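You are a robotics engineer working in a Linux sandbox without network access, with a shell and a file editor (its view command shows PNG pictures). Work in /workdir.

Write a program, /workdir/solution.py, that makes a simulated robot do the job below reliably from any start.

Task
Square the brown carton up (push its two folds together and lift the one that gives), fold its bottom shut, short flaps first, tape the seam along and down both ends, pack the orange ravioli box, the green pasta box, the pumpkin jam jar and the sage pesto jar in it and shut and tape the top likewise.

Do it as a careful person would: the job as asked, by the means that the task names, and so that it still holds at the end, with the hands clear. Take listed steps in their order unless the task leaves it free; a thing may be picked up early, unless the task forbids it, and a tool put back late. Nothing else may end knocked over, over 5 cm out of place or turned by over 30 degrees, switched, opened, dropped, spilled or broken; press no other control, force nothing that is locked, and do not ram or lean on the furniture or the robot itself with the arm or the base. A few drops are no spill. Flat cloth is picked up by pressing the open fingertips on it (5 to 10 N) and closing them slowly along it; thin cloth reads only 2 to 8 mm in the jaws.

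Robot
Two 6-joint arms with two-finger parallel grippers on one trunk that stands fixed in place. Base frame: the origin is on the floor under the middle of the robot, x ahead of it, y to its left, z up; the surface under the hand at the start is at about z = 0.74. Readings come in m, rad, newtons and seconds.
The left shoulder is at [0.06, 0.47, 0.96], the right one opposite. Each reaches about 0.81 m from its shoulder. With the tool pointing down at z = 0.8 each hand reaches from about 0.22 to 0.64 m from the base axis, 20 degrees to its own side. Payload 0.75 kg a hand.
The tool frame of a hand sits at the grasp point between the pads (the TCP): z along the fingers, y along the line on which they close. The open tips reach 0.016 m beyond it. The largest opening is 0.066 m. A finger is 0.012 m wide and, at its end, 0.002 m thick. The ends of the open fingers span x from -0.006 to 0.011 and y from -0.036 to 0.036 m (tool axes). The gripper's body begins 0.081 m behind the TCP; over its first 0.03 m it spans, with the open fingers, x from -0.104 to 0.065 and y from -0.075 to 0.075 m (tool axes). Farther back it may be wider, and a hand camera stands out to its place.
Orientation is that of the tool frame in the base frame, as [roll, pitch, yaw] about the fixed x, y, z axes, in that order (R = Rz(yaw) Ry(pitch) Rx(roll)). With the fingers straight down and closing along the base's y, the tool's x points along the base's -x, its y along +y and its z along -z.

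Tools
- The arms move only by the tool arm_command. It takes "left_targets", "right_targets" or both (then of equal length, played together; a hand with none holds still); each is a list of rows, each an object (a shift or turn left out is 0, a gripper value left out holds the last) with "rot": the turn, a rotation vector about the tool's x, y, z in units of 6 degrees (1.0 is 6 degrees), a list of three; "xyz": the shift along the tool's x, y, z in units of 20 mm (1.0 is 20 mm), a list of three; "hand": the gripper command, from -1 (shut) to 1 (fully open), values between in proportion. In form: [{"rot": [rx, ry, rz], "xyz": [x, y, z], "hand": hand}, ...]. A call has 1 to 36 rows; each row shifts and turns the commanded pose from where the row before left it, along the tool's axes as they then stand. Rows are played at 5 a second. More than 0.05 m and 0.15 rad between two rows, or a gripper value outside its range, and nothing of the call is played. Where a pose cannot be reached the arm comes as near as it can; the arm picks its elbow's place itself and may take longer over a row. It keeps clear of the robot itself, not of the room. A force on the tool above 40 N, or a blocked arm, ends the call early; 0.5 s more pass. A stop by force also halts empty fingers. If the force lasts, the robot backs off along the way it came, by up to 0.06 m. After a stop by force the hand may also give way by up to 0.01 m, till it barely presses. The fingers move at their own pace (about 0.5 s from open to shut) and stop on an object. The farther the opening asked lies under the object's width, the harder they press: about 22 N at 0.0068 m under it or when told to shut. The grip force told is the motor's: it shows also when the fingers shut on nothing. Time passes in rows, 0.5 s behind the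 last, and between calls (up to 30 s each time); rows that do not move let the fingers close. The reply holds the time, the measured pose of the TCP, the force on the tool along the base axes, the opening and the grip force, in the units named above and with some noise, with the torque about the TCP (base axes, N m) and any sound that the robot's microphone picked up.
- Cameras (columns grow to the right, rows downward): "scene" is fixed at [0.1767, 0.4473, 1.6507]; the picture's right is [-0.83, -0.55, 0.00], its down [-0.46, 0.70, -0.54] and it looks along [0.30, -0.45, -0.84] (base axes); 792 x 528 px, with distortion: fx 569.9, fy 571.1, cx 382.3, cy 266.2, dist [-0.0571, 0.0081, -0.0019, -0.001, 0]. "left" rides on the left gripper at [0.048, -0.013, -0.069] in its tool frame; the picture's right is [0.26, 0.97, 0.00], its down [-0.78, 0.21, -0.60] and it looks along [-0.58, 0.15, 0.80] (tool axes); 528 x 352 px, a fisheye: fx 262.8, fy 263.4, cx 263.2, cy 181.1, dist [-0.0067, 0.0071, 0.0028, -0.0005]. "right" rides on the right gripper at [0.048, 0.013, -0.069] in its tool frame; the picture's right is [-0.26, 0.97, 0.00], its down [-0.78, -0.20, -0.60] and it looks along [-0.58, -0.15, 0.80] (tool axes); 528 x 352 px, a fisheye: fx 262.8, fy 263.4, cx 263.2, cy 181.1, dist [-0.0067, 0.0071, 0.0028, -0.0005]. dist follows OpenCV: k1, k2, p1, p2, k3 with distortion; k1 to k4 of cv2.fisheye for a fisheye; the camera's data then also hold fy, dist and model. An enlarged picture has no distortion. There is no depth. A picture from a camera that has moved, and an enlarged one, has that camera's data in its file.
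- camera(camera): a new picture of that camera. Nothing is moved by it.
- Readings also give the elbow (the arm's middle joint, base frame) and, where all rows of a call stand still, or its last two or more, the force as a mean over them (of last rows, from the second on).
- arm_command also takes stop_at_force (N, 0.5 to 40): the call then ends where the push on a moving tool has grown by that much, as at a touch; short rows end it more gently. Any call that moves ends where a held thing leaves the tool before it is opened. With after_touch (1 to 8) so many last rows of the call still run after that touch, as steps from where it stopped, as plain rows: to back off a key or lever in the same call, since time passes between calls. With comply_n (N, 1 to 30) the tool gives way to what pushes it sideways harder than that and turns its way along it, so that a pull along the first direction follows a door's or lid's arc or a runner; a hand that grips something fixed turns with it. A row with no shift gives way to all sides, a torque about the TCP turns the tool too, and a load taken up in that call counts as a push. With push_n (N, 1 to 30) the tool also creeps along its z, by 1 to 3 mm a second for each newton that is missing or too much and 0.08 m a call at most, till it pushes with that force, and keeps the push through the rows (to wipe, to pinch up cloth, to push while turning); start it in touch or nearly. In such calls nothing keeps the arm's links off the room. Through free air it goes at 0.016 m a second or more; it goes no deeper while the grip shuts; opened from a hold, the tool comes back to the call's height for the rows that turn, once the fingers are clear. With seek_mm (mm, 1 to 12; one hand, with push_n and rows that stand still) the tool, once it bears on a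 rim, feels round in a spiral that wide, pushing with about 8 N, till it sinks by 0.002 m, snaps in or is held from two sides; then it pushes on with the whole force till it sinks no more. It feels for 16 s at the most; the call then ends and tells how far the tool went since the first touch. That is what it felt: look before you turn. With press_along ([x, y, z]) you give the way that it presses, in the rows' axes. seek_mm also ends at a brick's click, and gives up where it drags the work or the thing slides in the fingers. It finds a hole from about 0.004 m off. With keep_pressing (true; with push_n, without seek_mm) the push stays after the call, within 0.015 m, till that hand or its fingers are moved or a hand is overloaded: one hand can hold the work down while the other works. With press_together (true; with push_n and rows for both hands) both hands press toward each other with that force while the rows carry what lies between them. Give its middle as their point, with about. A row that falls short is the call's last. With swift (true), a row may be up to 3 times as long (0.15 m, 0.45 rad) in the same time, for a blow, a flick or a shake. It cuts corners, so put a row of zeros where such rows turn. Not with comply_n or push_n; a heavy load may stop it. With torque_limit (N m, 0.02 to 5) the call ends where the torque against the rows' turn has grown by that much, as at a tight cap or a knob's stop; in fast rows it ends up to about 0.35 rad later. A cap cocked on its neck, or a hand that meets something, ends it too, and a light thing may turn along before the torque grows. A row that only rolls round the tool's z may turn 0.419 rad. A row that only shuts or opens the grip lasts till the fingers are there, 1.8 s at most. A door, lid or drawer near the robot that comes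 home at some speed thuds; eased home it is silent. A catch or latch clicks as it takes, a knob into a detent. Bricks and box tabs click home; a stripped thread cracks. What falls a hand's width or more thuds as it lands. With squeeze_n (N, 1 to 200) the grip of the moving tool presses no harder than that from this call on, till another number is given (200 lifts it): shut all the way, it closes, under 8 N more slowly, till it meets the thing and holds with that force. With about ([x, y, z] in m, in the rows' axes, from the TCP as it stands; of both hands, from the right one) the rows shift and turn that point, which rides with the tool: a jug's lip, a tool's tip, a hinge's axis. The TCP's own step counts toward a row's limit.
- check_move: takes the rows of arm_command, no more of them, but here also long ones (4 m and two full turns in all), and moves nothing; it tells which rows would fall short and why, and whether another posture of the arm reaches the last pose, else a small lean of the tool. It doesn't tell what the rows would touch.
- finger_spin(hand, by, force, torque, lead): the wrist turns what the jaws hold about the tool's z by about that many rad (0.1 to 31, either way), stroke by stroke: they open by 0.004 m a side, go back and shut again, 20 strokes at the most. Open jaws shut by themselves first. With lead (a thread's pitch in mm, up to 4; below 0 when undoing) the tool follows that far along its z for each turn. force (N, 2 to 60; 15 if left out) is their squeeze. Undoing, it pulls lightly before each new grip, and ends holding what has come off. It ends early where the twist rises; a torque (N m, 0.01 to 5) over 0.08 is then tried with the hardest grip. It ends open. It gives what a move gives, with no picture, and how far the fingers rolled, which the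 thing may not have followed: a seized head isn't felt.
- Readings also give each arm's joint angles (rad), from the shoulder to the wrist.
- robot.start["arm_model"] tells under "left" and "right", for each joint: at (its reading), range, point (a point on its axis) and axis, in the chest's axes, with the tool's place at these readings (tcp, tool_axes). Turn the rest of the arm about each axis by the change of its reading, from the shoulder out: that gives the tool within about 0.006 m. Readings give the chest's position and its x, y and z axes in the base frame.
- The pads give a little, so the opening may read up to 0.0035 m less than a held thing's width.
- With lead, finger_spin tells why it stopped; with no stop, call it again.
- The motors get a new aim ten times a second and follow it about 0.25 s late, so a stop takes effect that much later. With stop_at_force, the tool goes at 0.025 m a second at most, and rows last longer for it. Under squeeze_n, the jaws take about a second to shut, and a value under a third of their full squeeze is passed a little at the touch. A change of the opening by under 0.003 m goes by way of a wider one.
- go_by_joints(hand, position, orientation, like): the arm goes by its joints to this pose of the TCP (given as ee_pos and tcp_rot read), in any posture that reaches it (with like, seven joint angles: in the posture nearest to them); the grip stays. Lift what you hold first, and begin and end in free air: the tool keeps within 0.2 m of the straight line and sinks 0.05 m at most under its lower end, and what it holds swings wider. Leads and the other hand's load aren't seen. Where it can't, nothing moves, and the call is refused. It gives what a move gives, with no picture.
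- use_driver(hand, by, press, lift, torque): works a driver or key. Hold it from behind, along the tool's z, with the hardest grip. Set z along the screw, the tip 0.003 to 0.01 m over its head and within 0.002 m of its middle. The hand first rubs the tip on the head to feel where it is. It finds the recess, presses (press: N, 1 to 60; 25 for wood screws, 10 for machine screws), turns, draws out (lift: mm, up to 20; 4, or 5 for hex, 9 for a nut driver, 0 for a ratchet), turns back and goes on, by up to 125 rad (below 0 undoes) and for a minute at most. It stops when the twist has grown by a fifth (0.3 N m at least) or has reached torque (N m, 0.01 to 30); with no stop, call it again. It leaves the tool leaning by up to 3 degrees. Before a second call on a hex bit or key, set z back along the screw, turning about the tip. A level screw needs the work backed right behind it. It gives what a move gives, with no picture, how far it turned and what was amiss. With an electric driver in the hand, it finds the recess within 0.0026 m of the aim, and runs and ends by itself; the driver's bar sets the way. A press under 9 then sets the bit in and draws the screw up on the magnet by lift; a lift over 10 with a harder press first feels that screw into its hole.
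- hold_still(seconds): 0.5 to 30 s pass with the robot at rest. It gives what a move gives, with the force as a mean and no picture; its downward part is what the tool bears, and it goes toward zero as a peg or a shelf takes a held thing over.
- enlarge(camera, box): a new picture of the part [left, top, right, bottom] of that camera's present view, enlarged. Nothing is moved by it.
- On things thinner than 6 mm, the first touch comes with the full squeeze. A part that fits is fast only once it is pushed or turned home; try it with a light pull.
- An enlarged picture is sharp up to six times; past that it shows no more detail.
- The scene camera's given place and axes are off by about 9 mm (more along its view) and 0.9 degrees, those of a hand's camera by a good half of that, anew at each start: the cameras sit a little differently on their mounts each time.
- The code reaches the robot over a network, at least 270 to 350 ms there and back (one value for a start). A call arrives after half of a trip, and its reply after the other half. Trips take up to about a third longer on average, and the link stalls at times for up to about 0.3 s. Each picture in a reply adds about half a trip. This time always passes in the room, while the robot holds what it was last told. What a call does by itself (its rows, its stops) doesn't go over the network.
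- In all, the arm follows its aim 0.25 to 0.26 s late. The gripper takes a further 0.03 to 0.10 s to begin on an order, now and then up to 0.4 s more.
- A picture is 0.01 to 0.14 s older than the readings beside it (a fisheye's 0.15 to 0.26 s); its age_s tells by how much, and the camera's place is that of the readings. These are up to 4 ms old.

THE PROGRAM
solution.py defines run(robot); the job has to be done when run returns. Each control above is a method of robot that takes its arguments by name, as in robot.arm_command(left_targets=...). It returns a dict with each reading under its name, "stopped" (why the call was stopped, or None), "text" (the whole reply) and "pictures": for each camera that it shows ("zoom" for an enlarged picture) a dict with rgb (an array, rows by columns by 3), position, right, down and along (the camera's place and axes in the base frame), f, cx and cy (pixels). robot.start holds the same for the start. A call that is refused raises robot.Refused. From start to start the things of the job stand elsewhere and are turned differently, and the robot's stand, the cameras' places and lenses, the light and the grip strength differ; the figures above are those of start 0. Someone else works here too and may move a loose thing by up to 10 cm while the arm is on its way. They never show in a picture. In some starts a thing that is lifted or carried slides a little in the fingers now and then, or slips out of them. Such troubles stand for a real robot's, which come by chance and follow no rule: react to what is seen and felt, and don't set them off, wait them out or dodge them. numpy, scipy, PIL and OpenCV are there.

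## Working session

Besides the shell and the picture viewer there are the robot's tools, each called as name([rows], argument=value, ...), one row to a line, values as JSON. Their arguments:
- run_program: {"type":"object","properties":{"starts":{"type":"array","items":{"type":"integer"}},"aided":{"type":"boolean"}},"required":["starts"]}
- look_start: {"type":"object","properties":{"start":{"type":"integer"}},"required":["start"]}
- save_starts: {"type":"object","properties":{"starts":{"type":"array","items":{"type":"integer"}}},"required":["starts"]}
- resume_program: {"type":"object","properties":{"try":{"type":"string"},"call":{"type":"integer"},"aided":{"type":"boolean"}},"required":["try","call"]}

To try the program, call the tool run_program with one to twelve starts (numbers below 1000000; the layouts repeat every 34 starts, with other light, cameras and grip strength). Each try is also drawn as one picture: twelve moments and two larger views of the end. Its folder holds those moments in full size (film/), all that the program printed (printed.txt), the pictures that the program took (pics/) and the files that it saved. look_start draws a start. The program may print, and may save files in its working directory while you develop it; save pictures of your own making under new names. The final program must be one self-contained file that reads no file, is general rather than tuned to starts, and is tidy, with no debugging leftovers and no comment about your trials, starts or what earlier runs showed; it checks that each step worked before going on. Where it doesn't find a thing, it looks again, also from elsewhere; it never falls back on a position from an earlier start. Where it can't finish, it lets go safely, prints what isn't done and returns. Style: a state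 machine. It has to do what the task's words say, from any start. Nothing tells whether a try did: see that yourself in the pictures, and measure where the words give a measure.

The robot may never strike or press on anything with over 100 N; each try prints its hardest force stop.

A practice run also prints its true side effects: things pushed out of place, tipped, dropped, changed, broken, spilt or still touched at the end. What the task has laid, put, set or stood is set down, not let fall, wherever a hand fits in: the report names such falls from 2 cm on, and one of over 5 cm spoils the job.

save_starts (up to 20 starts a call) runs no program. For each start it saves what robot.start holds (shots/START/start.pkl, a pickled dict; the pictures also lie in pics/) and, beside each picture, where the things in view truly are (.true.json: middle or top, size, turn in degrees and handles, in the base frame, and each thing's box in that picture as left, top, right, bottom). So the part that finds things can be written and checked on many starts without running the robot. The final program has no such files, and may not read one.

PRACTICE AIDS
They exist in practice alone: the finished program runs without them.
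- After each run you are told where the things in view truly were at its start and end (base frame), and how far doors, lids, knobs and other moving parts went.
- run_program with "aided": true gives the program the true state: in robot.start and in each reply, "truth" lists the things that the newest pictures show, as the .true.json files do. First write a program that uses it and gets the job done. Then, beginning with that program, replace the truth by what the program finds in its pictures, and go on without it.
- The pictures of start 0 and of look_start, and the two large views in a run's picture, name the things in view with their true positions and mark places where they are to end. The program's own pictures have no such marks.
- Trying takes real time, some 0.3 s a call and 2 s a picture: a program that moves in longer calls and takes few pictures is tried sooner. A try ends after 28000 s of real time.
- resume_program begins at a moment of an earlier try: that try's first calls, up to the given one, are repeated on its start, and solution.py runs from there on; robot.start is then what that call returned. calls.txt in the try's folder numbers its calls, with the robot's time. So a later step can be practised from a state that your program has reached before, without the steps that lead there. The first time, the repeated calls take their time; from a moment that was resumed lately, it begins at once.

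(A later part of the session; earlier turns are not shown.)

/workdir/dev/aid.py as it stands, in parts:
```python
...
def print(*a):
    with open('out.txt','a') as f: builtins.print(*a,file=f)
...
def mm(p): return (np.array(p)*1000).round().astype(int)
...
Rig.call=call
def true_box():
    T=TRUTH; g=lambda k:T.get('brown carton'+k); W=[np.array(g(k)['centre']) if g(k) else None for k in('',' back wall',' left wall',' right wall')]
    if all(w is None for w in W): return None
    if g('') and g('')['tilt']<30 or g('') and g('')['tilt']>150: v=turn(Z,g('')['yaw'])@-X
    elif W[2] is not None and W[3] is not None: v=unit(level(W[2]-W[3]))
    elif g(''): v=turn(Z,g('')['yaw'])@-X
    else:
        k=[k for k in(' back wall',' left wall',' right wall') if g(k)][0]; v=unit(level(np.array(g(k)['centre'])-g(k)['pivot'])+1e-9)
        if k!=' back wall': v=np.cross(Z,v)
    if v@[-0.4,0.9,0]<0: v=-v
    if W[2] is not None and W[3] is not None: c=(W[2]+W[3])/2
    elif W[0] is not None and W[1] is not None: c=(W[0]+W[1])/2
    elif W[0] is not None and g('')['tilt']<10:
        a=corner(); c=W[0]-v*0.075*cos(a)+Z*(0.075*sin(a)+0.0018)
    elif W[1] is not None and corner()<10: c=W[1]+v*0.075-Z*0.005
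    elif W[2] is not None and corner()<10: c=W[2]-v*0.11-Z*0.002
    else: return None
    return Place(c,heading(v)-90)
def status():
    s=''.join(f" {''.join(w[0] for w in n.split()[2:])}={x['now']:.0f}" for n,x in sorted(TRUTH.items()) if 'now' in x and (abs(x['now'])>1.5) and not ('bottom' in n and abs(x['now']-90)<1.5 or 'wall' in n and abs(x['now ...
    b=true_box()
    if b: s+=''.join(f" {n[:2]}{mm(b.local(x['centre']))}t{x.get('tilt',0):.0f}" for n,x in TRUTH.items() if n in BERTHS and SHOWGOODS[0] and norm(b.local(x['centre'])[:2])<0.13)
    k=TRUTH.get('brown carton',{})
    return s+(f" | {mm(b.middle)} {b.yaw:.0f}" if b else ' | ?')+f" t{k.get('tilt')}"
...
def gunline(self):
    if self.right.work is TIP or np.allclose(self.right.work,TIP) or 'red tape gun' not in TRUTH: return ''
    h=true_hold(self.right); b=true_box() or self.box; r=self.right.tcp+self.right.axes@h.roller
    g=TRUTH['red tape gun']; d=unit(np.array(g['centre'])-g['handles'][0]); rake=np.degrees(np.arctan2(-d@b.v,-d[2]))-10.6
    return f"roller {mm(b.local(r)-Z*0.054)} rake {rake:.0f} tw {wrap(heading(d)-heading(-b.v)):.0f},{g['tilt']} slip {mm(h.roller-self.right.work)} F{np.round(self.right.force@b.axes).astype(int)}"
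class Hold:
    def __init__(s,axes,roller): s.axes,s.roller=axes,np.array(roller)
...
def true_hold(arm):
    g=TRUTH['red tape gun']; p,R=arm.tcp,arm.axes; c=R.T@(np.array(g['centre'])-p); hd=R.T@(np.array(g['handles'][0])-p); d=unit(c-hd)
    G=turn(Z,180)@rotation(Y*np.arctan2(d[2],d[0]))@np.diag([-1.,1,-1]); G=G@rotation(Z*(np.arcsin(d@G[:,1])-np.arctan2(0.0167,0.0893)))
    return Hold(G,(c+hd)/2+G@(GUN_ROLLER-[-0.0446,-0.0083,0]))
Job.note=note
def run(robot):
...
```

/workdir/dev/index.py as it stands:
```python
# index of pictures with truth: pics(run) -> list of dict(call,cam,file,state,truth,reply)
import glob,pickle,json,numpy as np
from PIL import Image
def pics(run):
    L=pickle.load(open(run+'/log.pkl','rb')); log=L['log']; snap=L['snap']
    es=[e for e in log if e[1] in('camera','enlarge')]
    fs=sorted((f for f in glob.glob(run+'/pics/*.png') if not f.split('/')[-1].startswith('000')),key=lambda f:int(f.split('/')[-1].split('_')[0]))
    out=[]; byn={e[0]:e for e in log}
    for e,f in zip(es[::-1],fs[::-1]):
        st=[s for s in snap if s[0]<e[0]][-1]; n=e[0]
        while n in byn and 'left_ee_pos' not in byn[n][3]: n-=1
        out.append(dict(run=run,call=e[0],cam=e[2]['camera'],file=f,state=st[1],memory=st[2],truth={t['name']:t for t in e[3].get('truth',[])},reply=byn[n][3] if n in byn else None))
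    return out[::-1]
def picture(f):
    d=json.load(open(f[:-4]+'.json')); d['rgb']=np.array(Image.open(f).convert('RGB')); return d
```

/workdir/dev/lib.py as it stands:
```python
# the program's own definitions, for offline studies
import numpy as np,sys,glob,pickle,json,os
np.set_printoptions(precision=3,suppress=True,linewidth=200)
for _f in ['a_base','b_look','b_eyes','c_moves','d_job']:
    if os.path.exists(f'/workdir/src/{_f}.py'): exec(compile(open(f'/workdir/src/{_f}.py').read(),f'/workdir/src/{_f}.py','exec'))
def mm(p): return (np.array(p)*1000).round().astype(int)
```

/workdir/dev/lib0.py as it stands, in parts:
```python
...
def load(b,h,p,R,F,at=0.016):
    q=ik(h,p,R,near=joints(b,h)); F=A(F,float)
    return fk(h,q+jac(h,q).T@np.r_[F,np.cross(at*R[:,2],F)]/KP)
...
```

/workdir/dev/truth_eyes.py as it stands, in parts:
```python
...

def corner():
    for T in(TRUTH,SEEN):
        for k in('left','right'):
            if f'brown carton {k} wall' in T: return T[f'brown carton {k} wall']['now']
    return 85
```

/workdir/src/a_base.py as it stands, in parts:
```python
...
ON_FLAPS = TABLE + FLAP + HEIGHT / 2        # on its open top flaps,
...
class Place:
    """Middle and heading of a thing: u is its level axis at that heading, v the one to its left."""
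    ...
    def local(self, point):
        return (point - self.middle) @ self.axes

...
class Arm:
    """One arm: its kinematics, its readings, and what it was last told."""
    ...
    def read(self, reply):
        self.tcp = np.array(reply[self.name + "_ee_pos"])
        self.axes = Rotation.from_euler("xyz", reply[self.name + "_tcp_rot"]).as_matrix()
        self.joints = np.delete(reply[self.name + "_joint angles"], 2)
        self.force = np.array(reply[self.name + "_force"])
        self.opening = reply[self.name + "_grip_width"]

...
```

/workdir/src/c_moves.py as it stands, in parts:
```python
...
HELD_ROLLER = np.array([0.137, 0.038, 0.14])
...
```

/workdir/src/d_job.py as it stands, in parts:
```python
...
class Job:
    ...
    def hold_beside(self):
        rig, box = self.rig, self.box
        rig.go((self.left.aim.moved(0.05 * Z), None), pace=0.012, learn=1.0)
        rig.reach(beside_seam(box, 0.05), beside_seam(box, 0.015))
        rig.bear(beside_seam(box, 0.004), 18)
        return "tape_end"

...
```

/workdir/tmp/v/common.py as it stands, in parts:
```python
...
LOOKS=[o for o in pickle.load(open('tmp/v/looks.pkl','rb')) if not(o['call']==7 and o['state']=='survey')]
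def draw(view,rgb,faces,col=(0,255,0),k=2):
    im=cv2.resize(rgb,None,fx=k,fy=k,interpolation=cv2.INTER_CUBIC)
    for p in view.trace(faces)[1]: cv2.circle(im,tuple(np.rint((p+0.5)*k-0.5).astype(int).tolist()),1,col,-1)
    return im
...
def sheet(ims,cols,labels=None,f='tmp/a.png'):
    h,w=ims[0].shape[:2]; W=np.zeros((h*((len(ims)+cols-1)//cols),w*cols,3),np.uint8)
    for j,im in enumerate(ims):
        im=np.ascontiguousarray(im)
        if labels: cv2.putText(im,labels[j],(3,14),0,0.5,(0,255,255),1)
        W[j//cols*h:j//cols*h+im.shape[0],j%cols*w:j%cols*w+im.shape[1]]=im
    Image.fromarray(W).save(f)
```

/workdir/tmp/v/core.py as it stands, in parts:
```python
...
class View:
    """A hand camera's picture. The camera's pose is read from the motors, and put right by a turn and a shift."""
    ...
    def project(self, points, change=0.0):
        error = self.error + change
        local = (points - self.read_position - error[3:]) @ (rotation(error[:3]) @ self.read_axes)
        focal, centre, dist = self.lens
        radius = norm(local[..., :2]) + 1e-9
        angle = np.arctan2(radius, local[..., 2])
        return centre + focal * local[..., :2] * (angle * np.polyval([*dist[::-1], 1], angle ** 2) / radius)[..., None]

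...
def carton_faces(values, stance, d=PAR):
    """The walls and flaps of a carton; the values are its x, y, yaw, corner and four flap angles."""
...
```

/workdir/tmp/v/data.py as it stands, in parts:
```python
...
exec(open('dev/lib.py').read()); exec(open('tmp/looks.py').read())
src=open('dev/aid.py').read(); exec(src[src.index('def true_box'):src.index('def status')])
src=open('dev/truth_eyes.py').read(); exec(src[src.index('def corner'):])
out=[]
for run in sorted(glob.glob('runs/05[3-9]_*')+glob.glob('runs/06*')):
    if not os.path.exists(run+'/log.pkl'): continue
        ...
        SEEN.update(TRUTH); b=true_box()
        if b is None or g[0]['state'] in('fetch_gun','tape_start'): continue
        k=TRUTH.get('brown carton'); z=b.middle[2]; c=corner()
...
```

View /workdir/tmp/a.png

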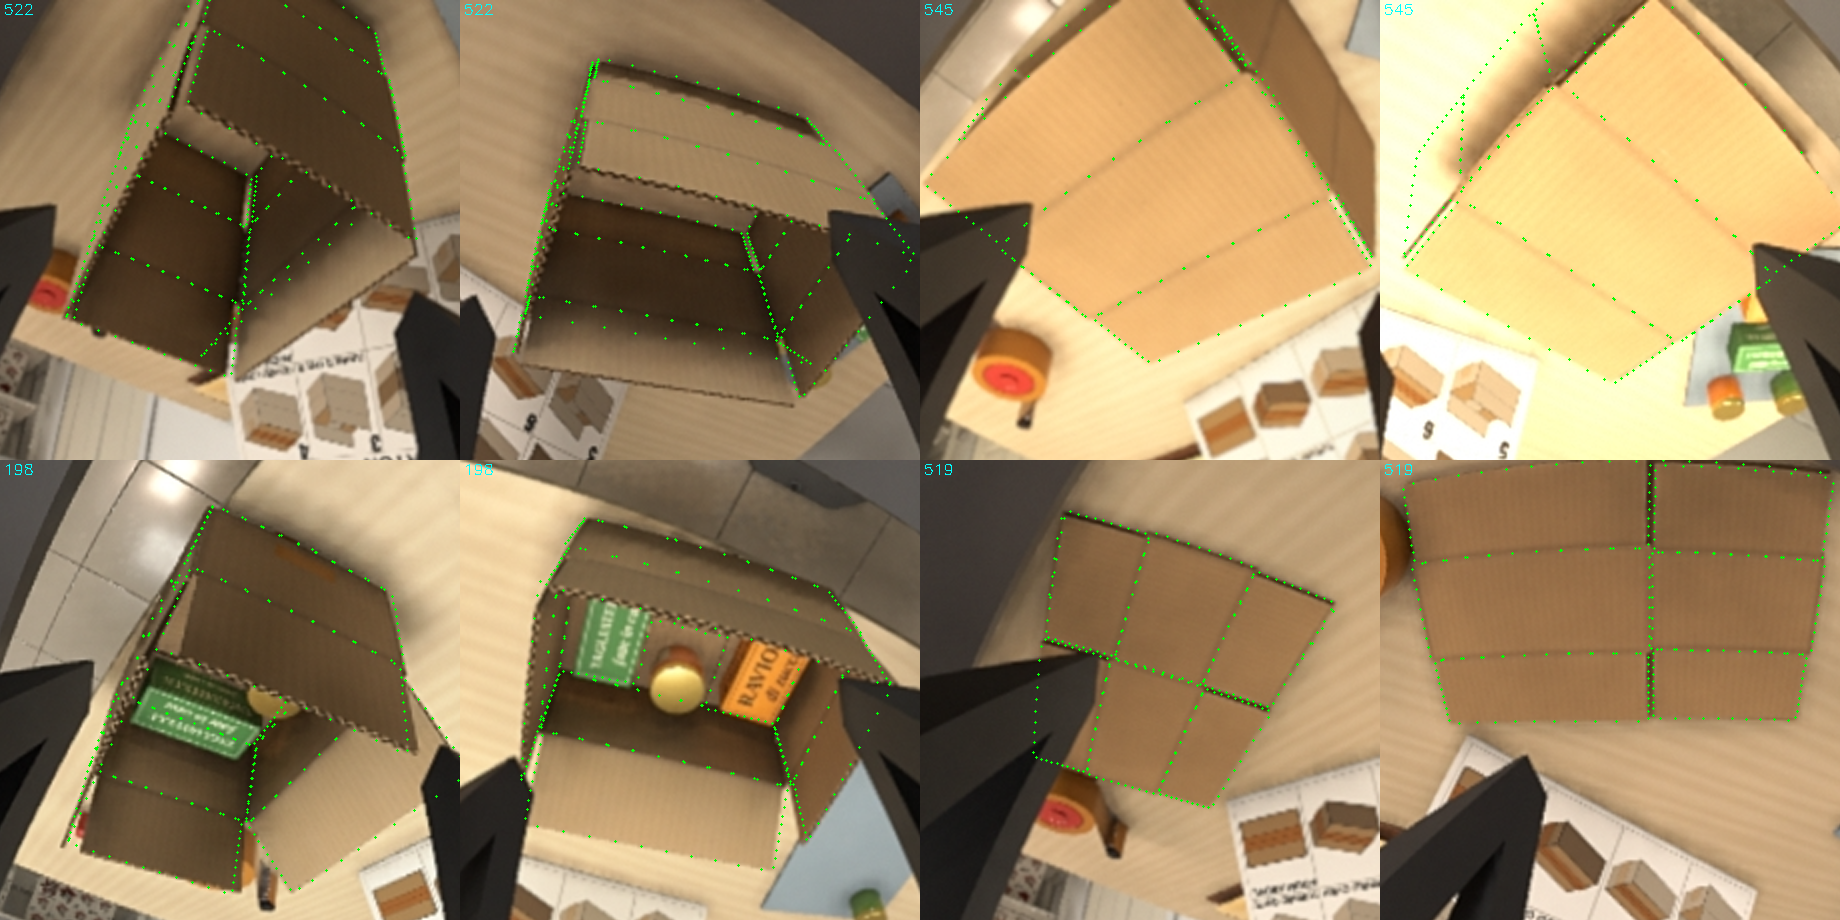

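```bash
cd /workdir && cat > tmp/v/m1.py <<'E'
exec(open('/workdir/tmp/v/common.py').read())
runs=['060_start0','060_start1','060_start14','060_start23','060_start27','060_start3','060_start5','060_start9','055_start11','055_start24','054_start19']
ims=[];lab=[]
for r in runs:
    P=pics('runs/'+r); p=[p for p in P if p['call']==7][0]; ims.append(picture(p['file'])['rgb'][:230,100:440]); lab.append(r)
for r in runs[:7]:
    P=pics('runs/'+r); p=[p for p in P if p['state']=='fetch_gun' and p['cam']=='right'][1]; ims.append(picture(p['file'])['rgb'][20:250,100:440]); lab.append(r)
for r in ['055_start11','055_start24','055_start0']:
    P=pics('runs/'+r); pp=[p for p in P if p['state'] in('bring_near','pack') and p['cam']!='scene']
    for p in pp[:6]+pp[-3:-1]: ims.append(picture(p['file'])['rgb'][40:270,100:440]); lab.append(f"{r} {p['call']}")
sheet(ims,6,lab)
E
python3 tmp/v/m1.py
```

```text
(no output)
```

View /workdir/tmp/a.png

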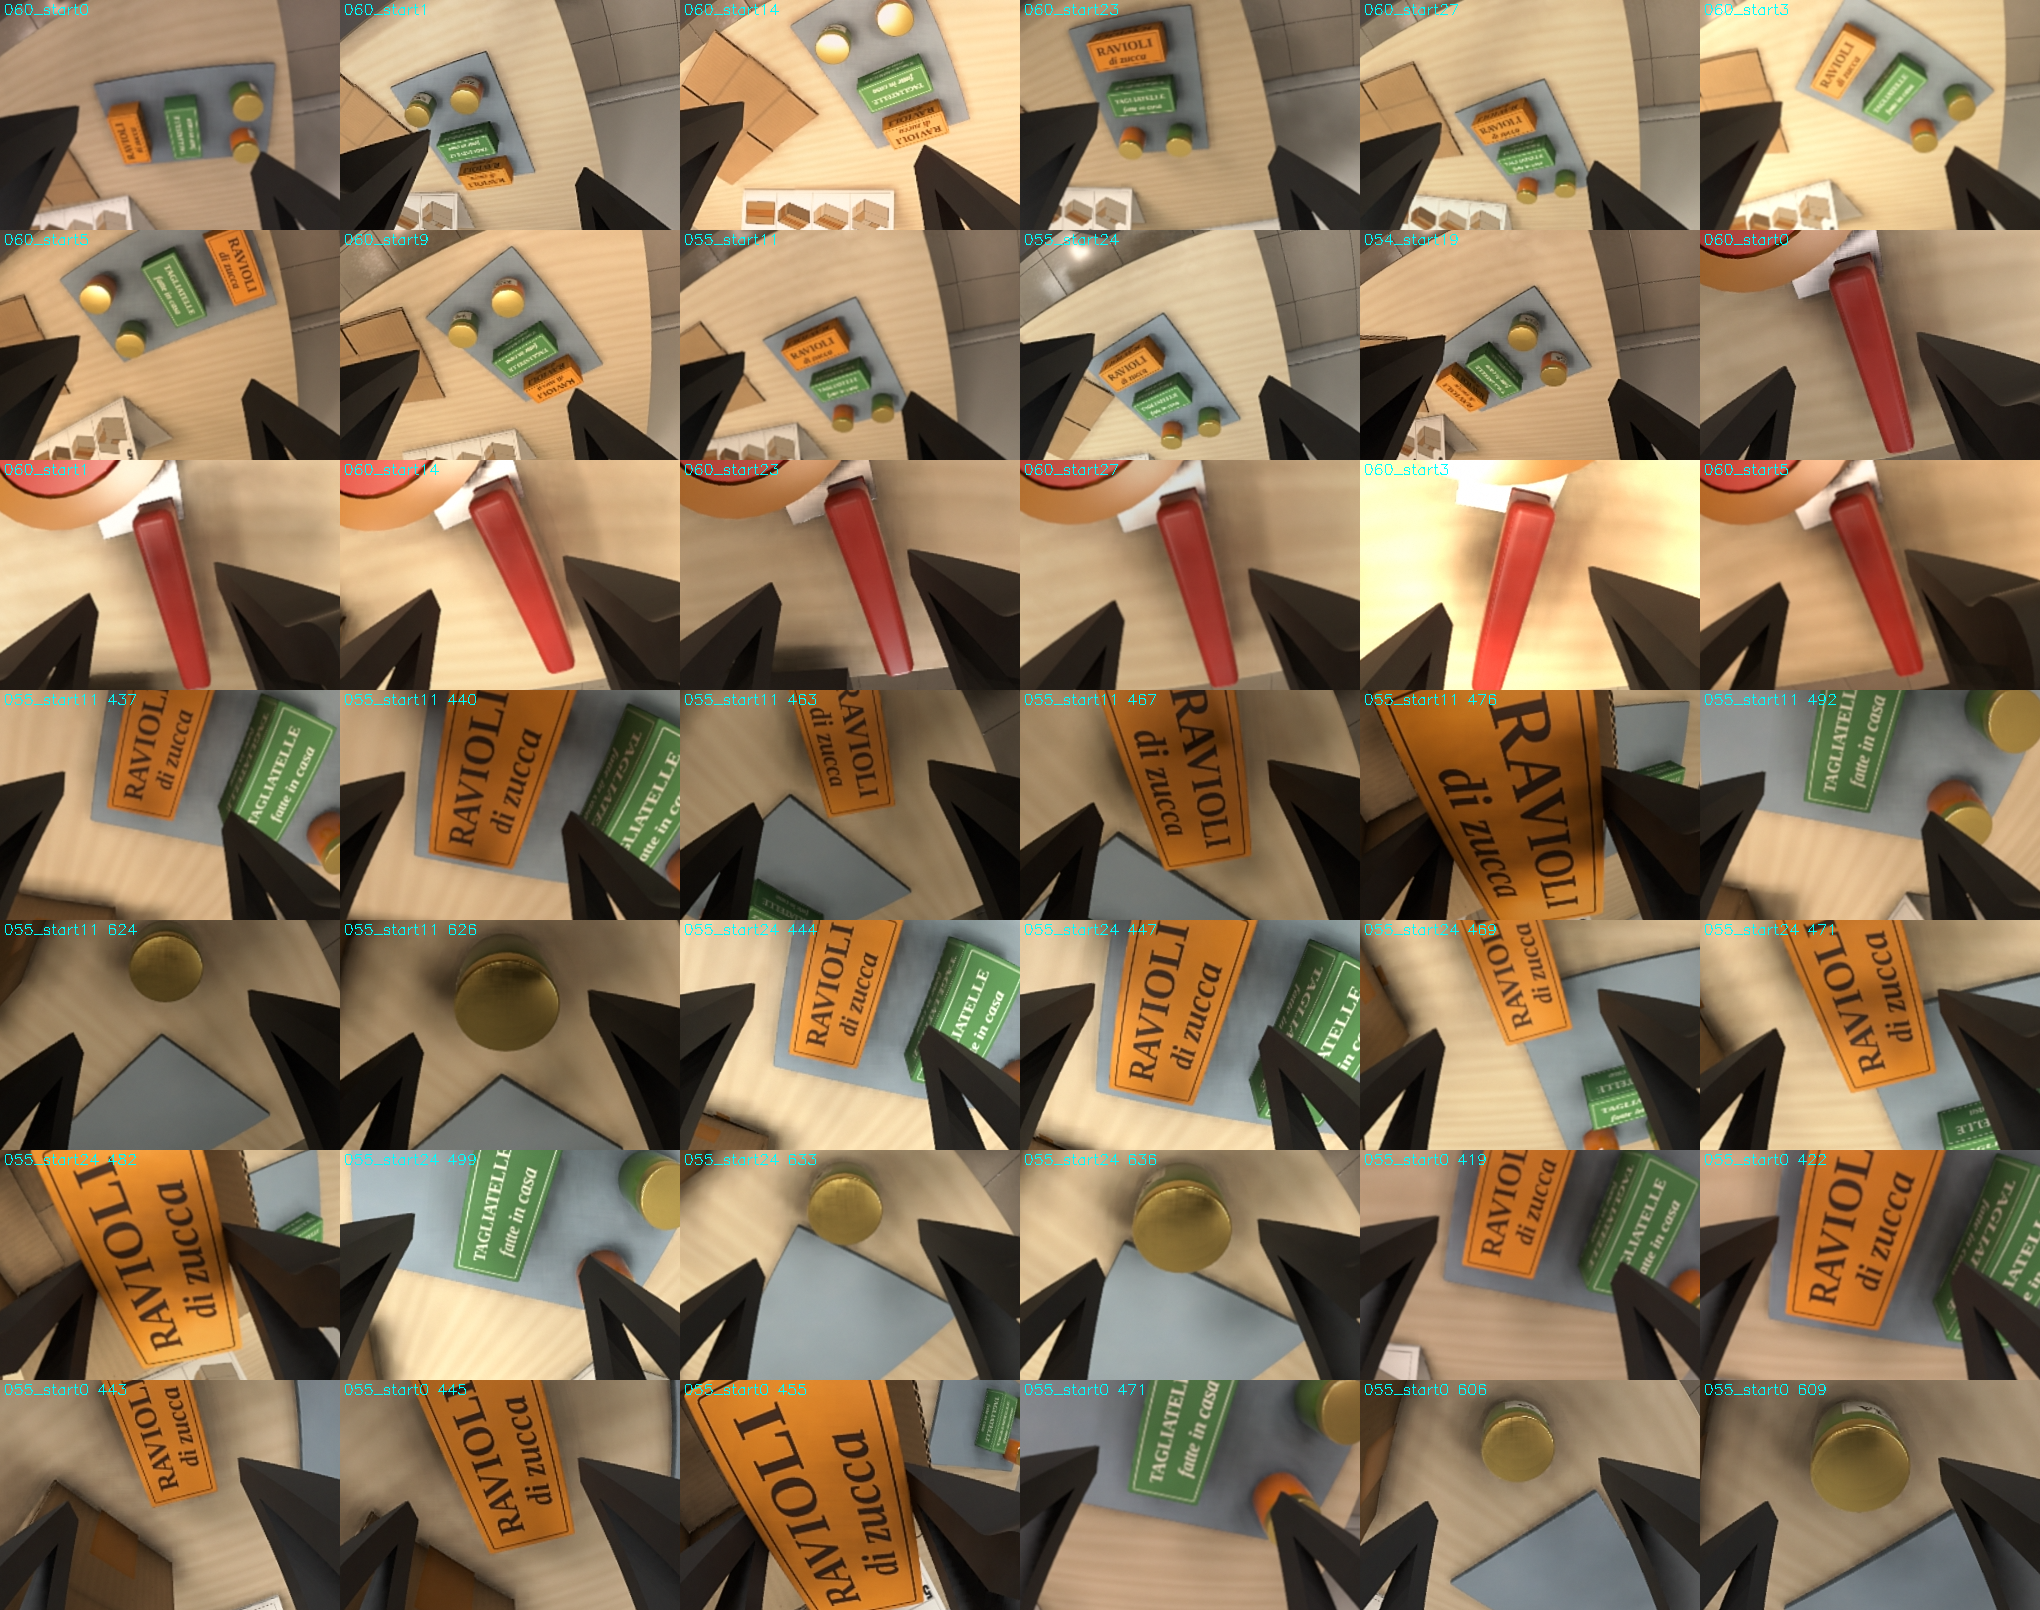

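```bash
cd /workdir && cat > tmp/v/m2.py <<'E'
exec(open('/workdir/tmp/v/common.py').read())
src=open('dev/aid.py').read(); exec(src[src.index('def true_box'):src.index('def status')]); exec(src[src.index('class Hold'):src.index('Job.note=note')])
src=open('dev/truth_eyes.py').read(); exec(src[src.index('def corner'):])
out=[]; SEEN={}
for run in sorted(glob.glob('runs/05[89]_*')+glob.glob('runs/06*')):
    P=pics(run)
    for i,p in enumerate(P[:-1]):
        if p['state'] in('tape_start','tape_end') and p['cam']=='left' and P[i+1]['cam']=='scene' and P[i+1]['call']==p['call']+1:
            TRUTH={**p['truth'],**P[i+1]['truth']}; SEEN.update(TRUTH); b=true_box()
            if b is None or 'red tape gun' not in TRUTH: continue
            a=Arm('right'); a.read(p['reply']); h=true_hold(a)
            out.append(dict(run=run[5:],call=p['call'],file=p['file'],reply={k:v for k,v in p['reply'].items() if k not in('truth','text')},box=[*b.middle[:2],b.yaw,corner(),90,90,90,90],roller=a.tcp+a.axes@h.roller,axes=a.axes@h.axes,held=a.tcp+a.axes@HELD_ROLLER,z=b.middle[2]))
pickle.dump(out,open('tmp/v/sights.pkl','wb')); print(len(out))
ims=[];lab=[]
for s in [s for s in out if s['run'] in('060_start1','060_start14','060_start3','060_start27')]:
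    pic=picture(s['file']); v=View(pic); F=carton_faces(s['box'],ON_FLAPS); im=draw(v,pic['rgb'],F)
    cv2.circle(im,tuple((v.project(s['roller'])*2).astype(int).tolist()),4,(0,255,255),1)
    ims.append(im[100:704,270:770]); b=Place([*s['box'][:2],ON_FLAPS],s['box'][2]); lab.append(f"{s['run']} {s['call']} {mm(b.local(s['roller']))}")
sheet(ims[:12],4,lab)
E
python3 tmp/v/m2.py
```

```text
52
```

View /workdir/tmp/a.png

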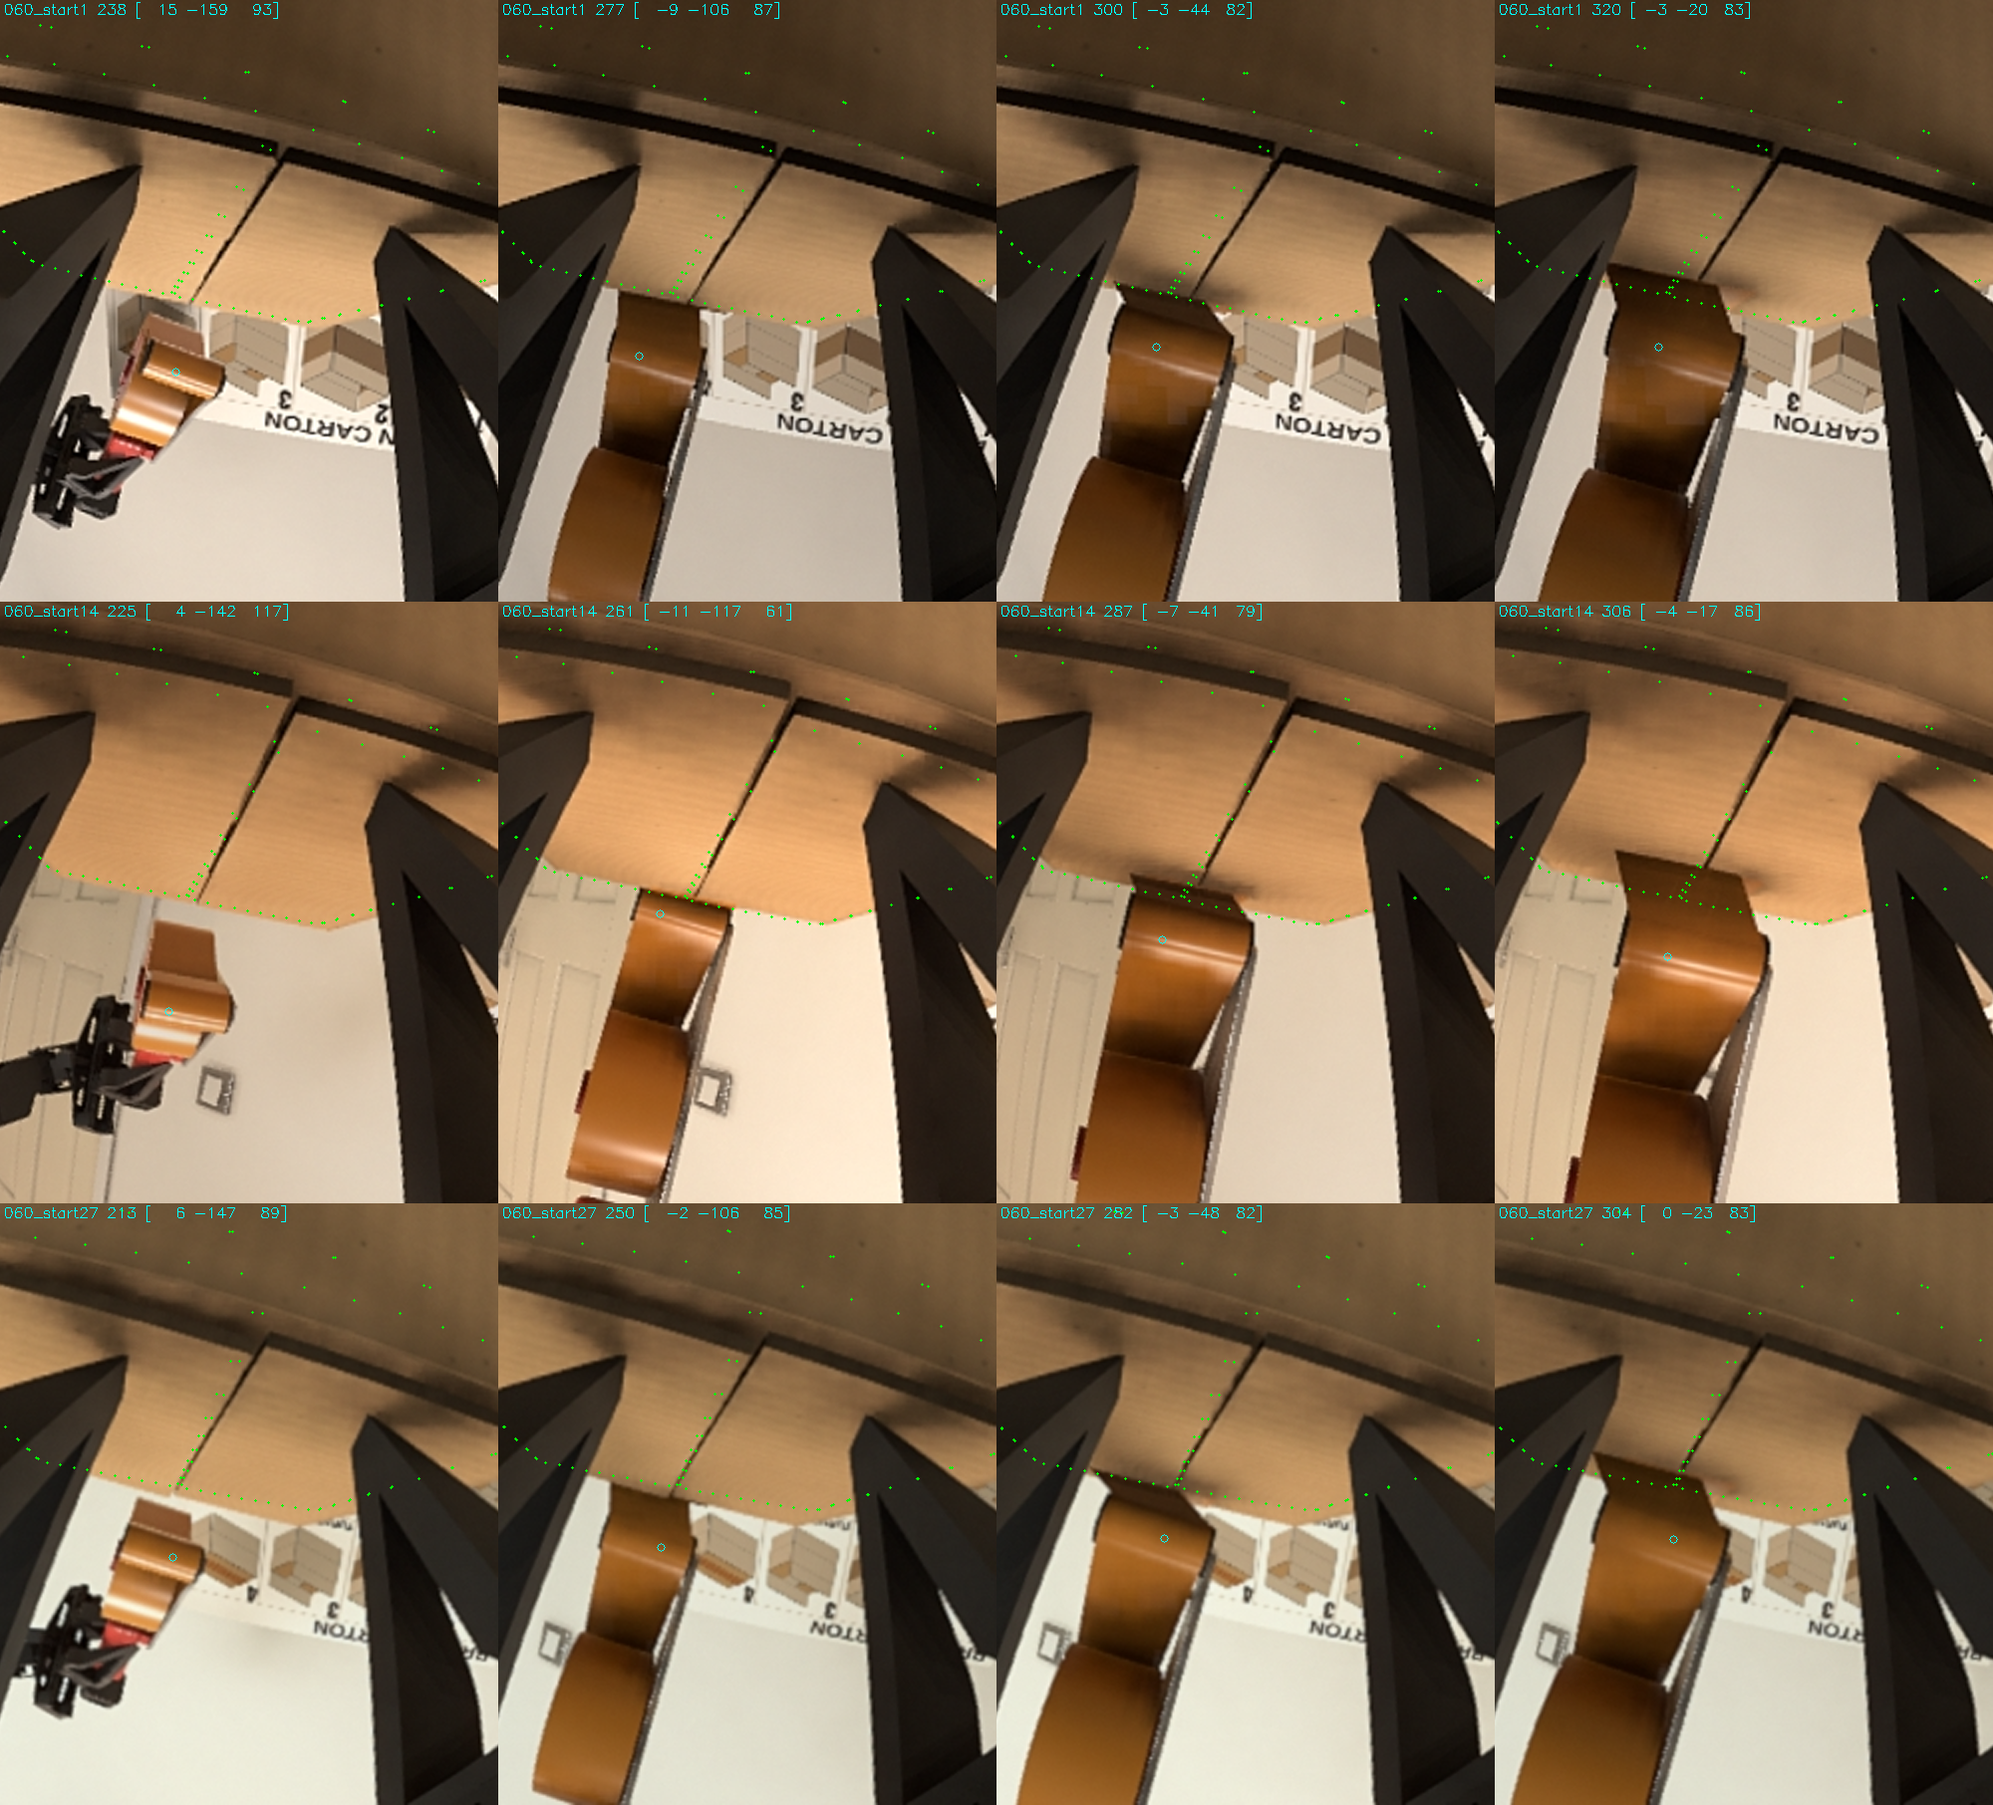

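```bash
cd /workdir; cat > tmp/v/m3.py <<'E'
exec(open('/workdir/tmp/v/common.py').read())
E=pickle.load(open('tmp/v/camerr.pkl','rb')); LK={(o['run'],o['call']):o for o in LOOKS}
ims=[]
for r in ['060_start0','060_start27']:
    P=pics('runs/'+r); pp=[p for p in P if p['state']=='fetch_gun' and p['cam']=='right']; p=pp[0]; g=p['truth']['red tape gun']; print(g)
    es=[]
    for run,call,cam,e,sup,_ in E:
        if run==r and cam=='right' and sup>0.4: a=Arm(cam); a.read(LK[run,call]['reply']); es.append(block_diag(a.axes,a.axes).T@e)
    a=Arm('right'); a.read(p['reply']); pic=picture(p['file']); v=View(pic); v.error=block_diag(a.axes,a.axes)@np.median(es,0); G=Place(g['centre'],g['yaw']); print(mm(G.local(v.position)))
    for z in(0.78,0.794):
        u,w=np.meshgrid(np.arange(-0.17,0.17,0.0004),np.arange(0.08,-0.08,-0.0004)); pts=G.middle+u[...,None]*G.u+w[...,None]*G.v; pts[...,2]=z
        px=v.project(pts).astype(np.float32); im=cv2.remap(pic['rgb'],px[...,0],px[...,1],cv2.INTER_CUBIC); im[::50,::3]=0; im[::3,25::50]=0; im[200]=255; im[:,425]=255; ims.append(im)
sheet(ims,2)
E
python3 tmp/v/m3.py
```

```text
  File "/workdir/tmp/v/m3.py", line 5, in <module>
    P=pics('runs/'+r); pp=[p for p in P if p['state']=='fetch_gun' and p['cam']=='right']; p=pp[0]; g=p['truth']['red tape gun']; print(g)
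                                                                                                      ~~~~~~~~~~^^^^^^^^^^^^^^^^
KeyError: 'red tape gun'
```

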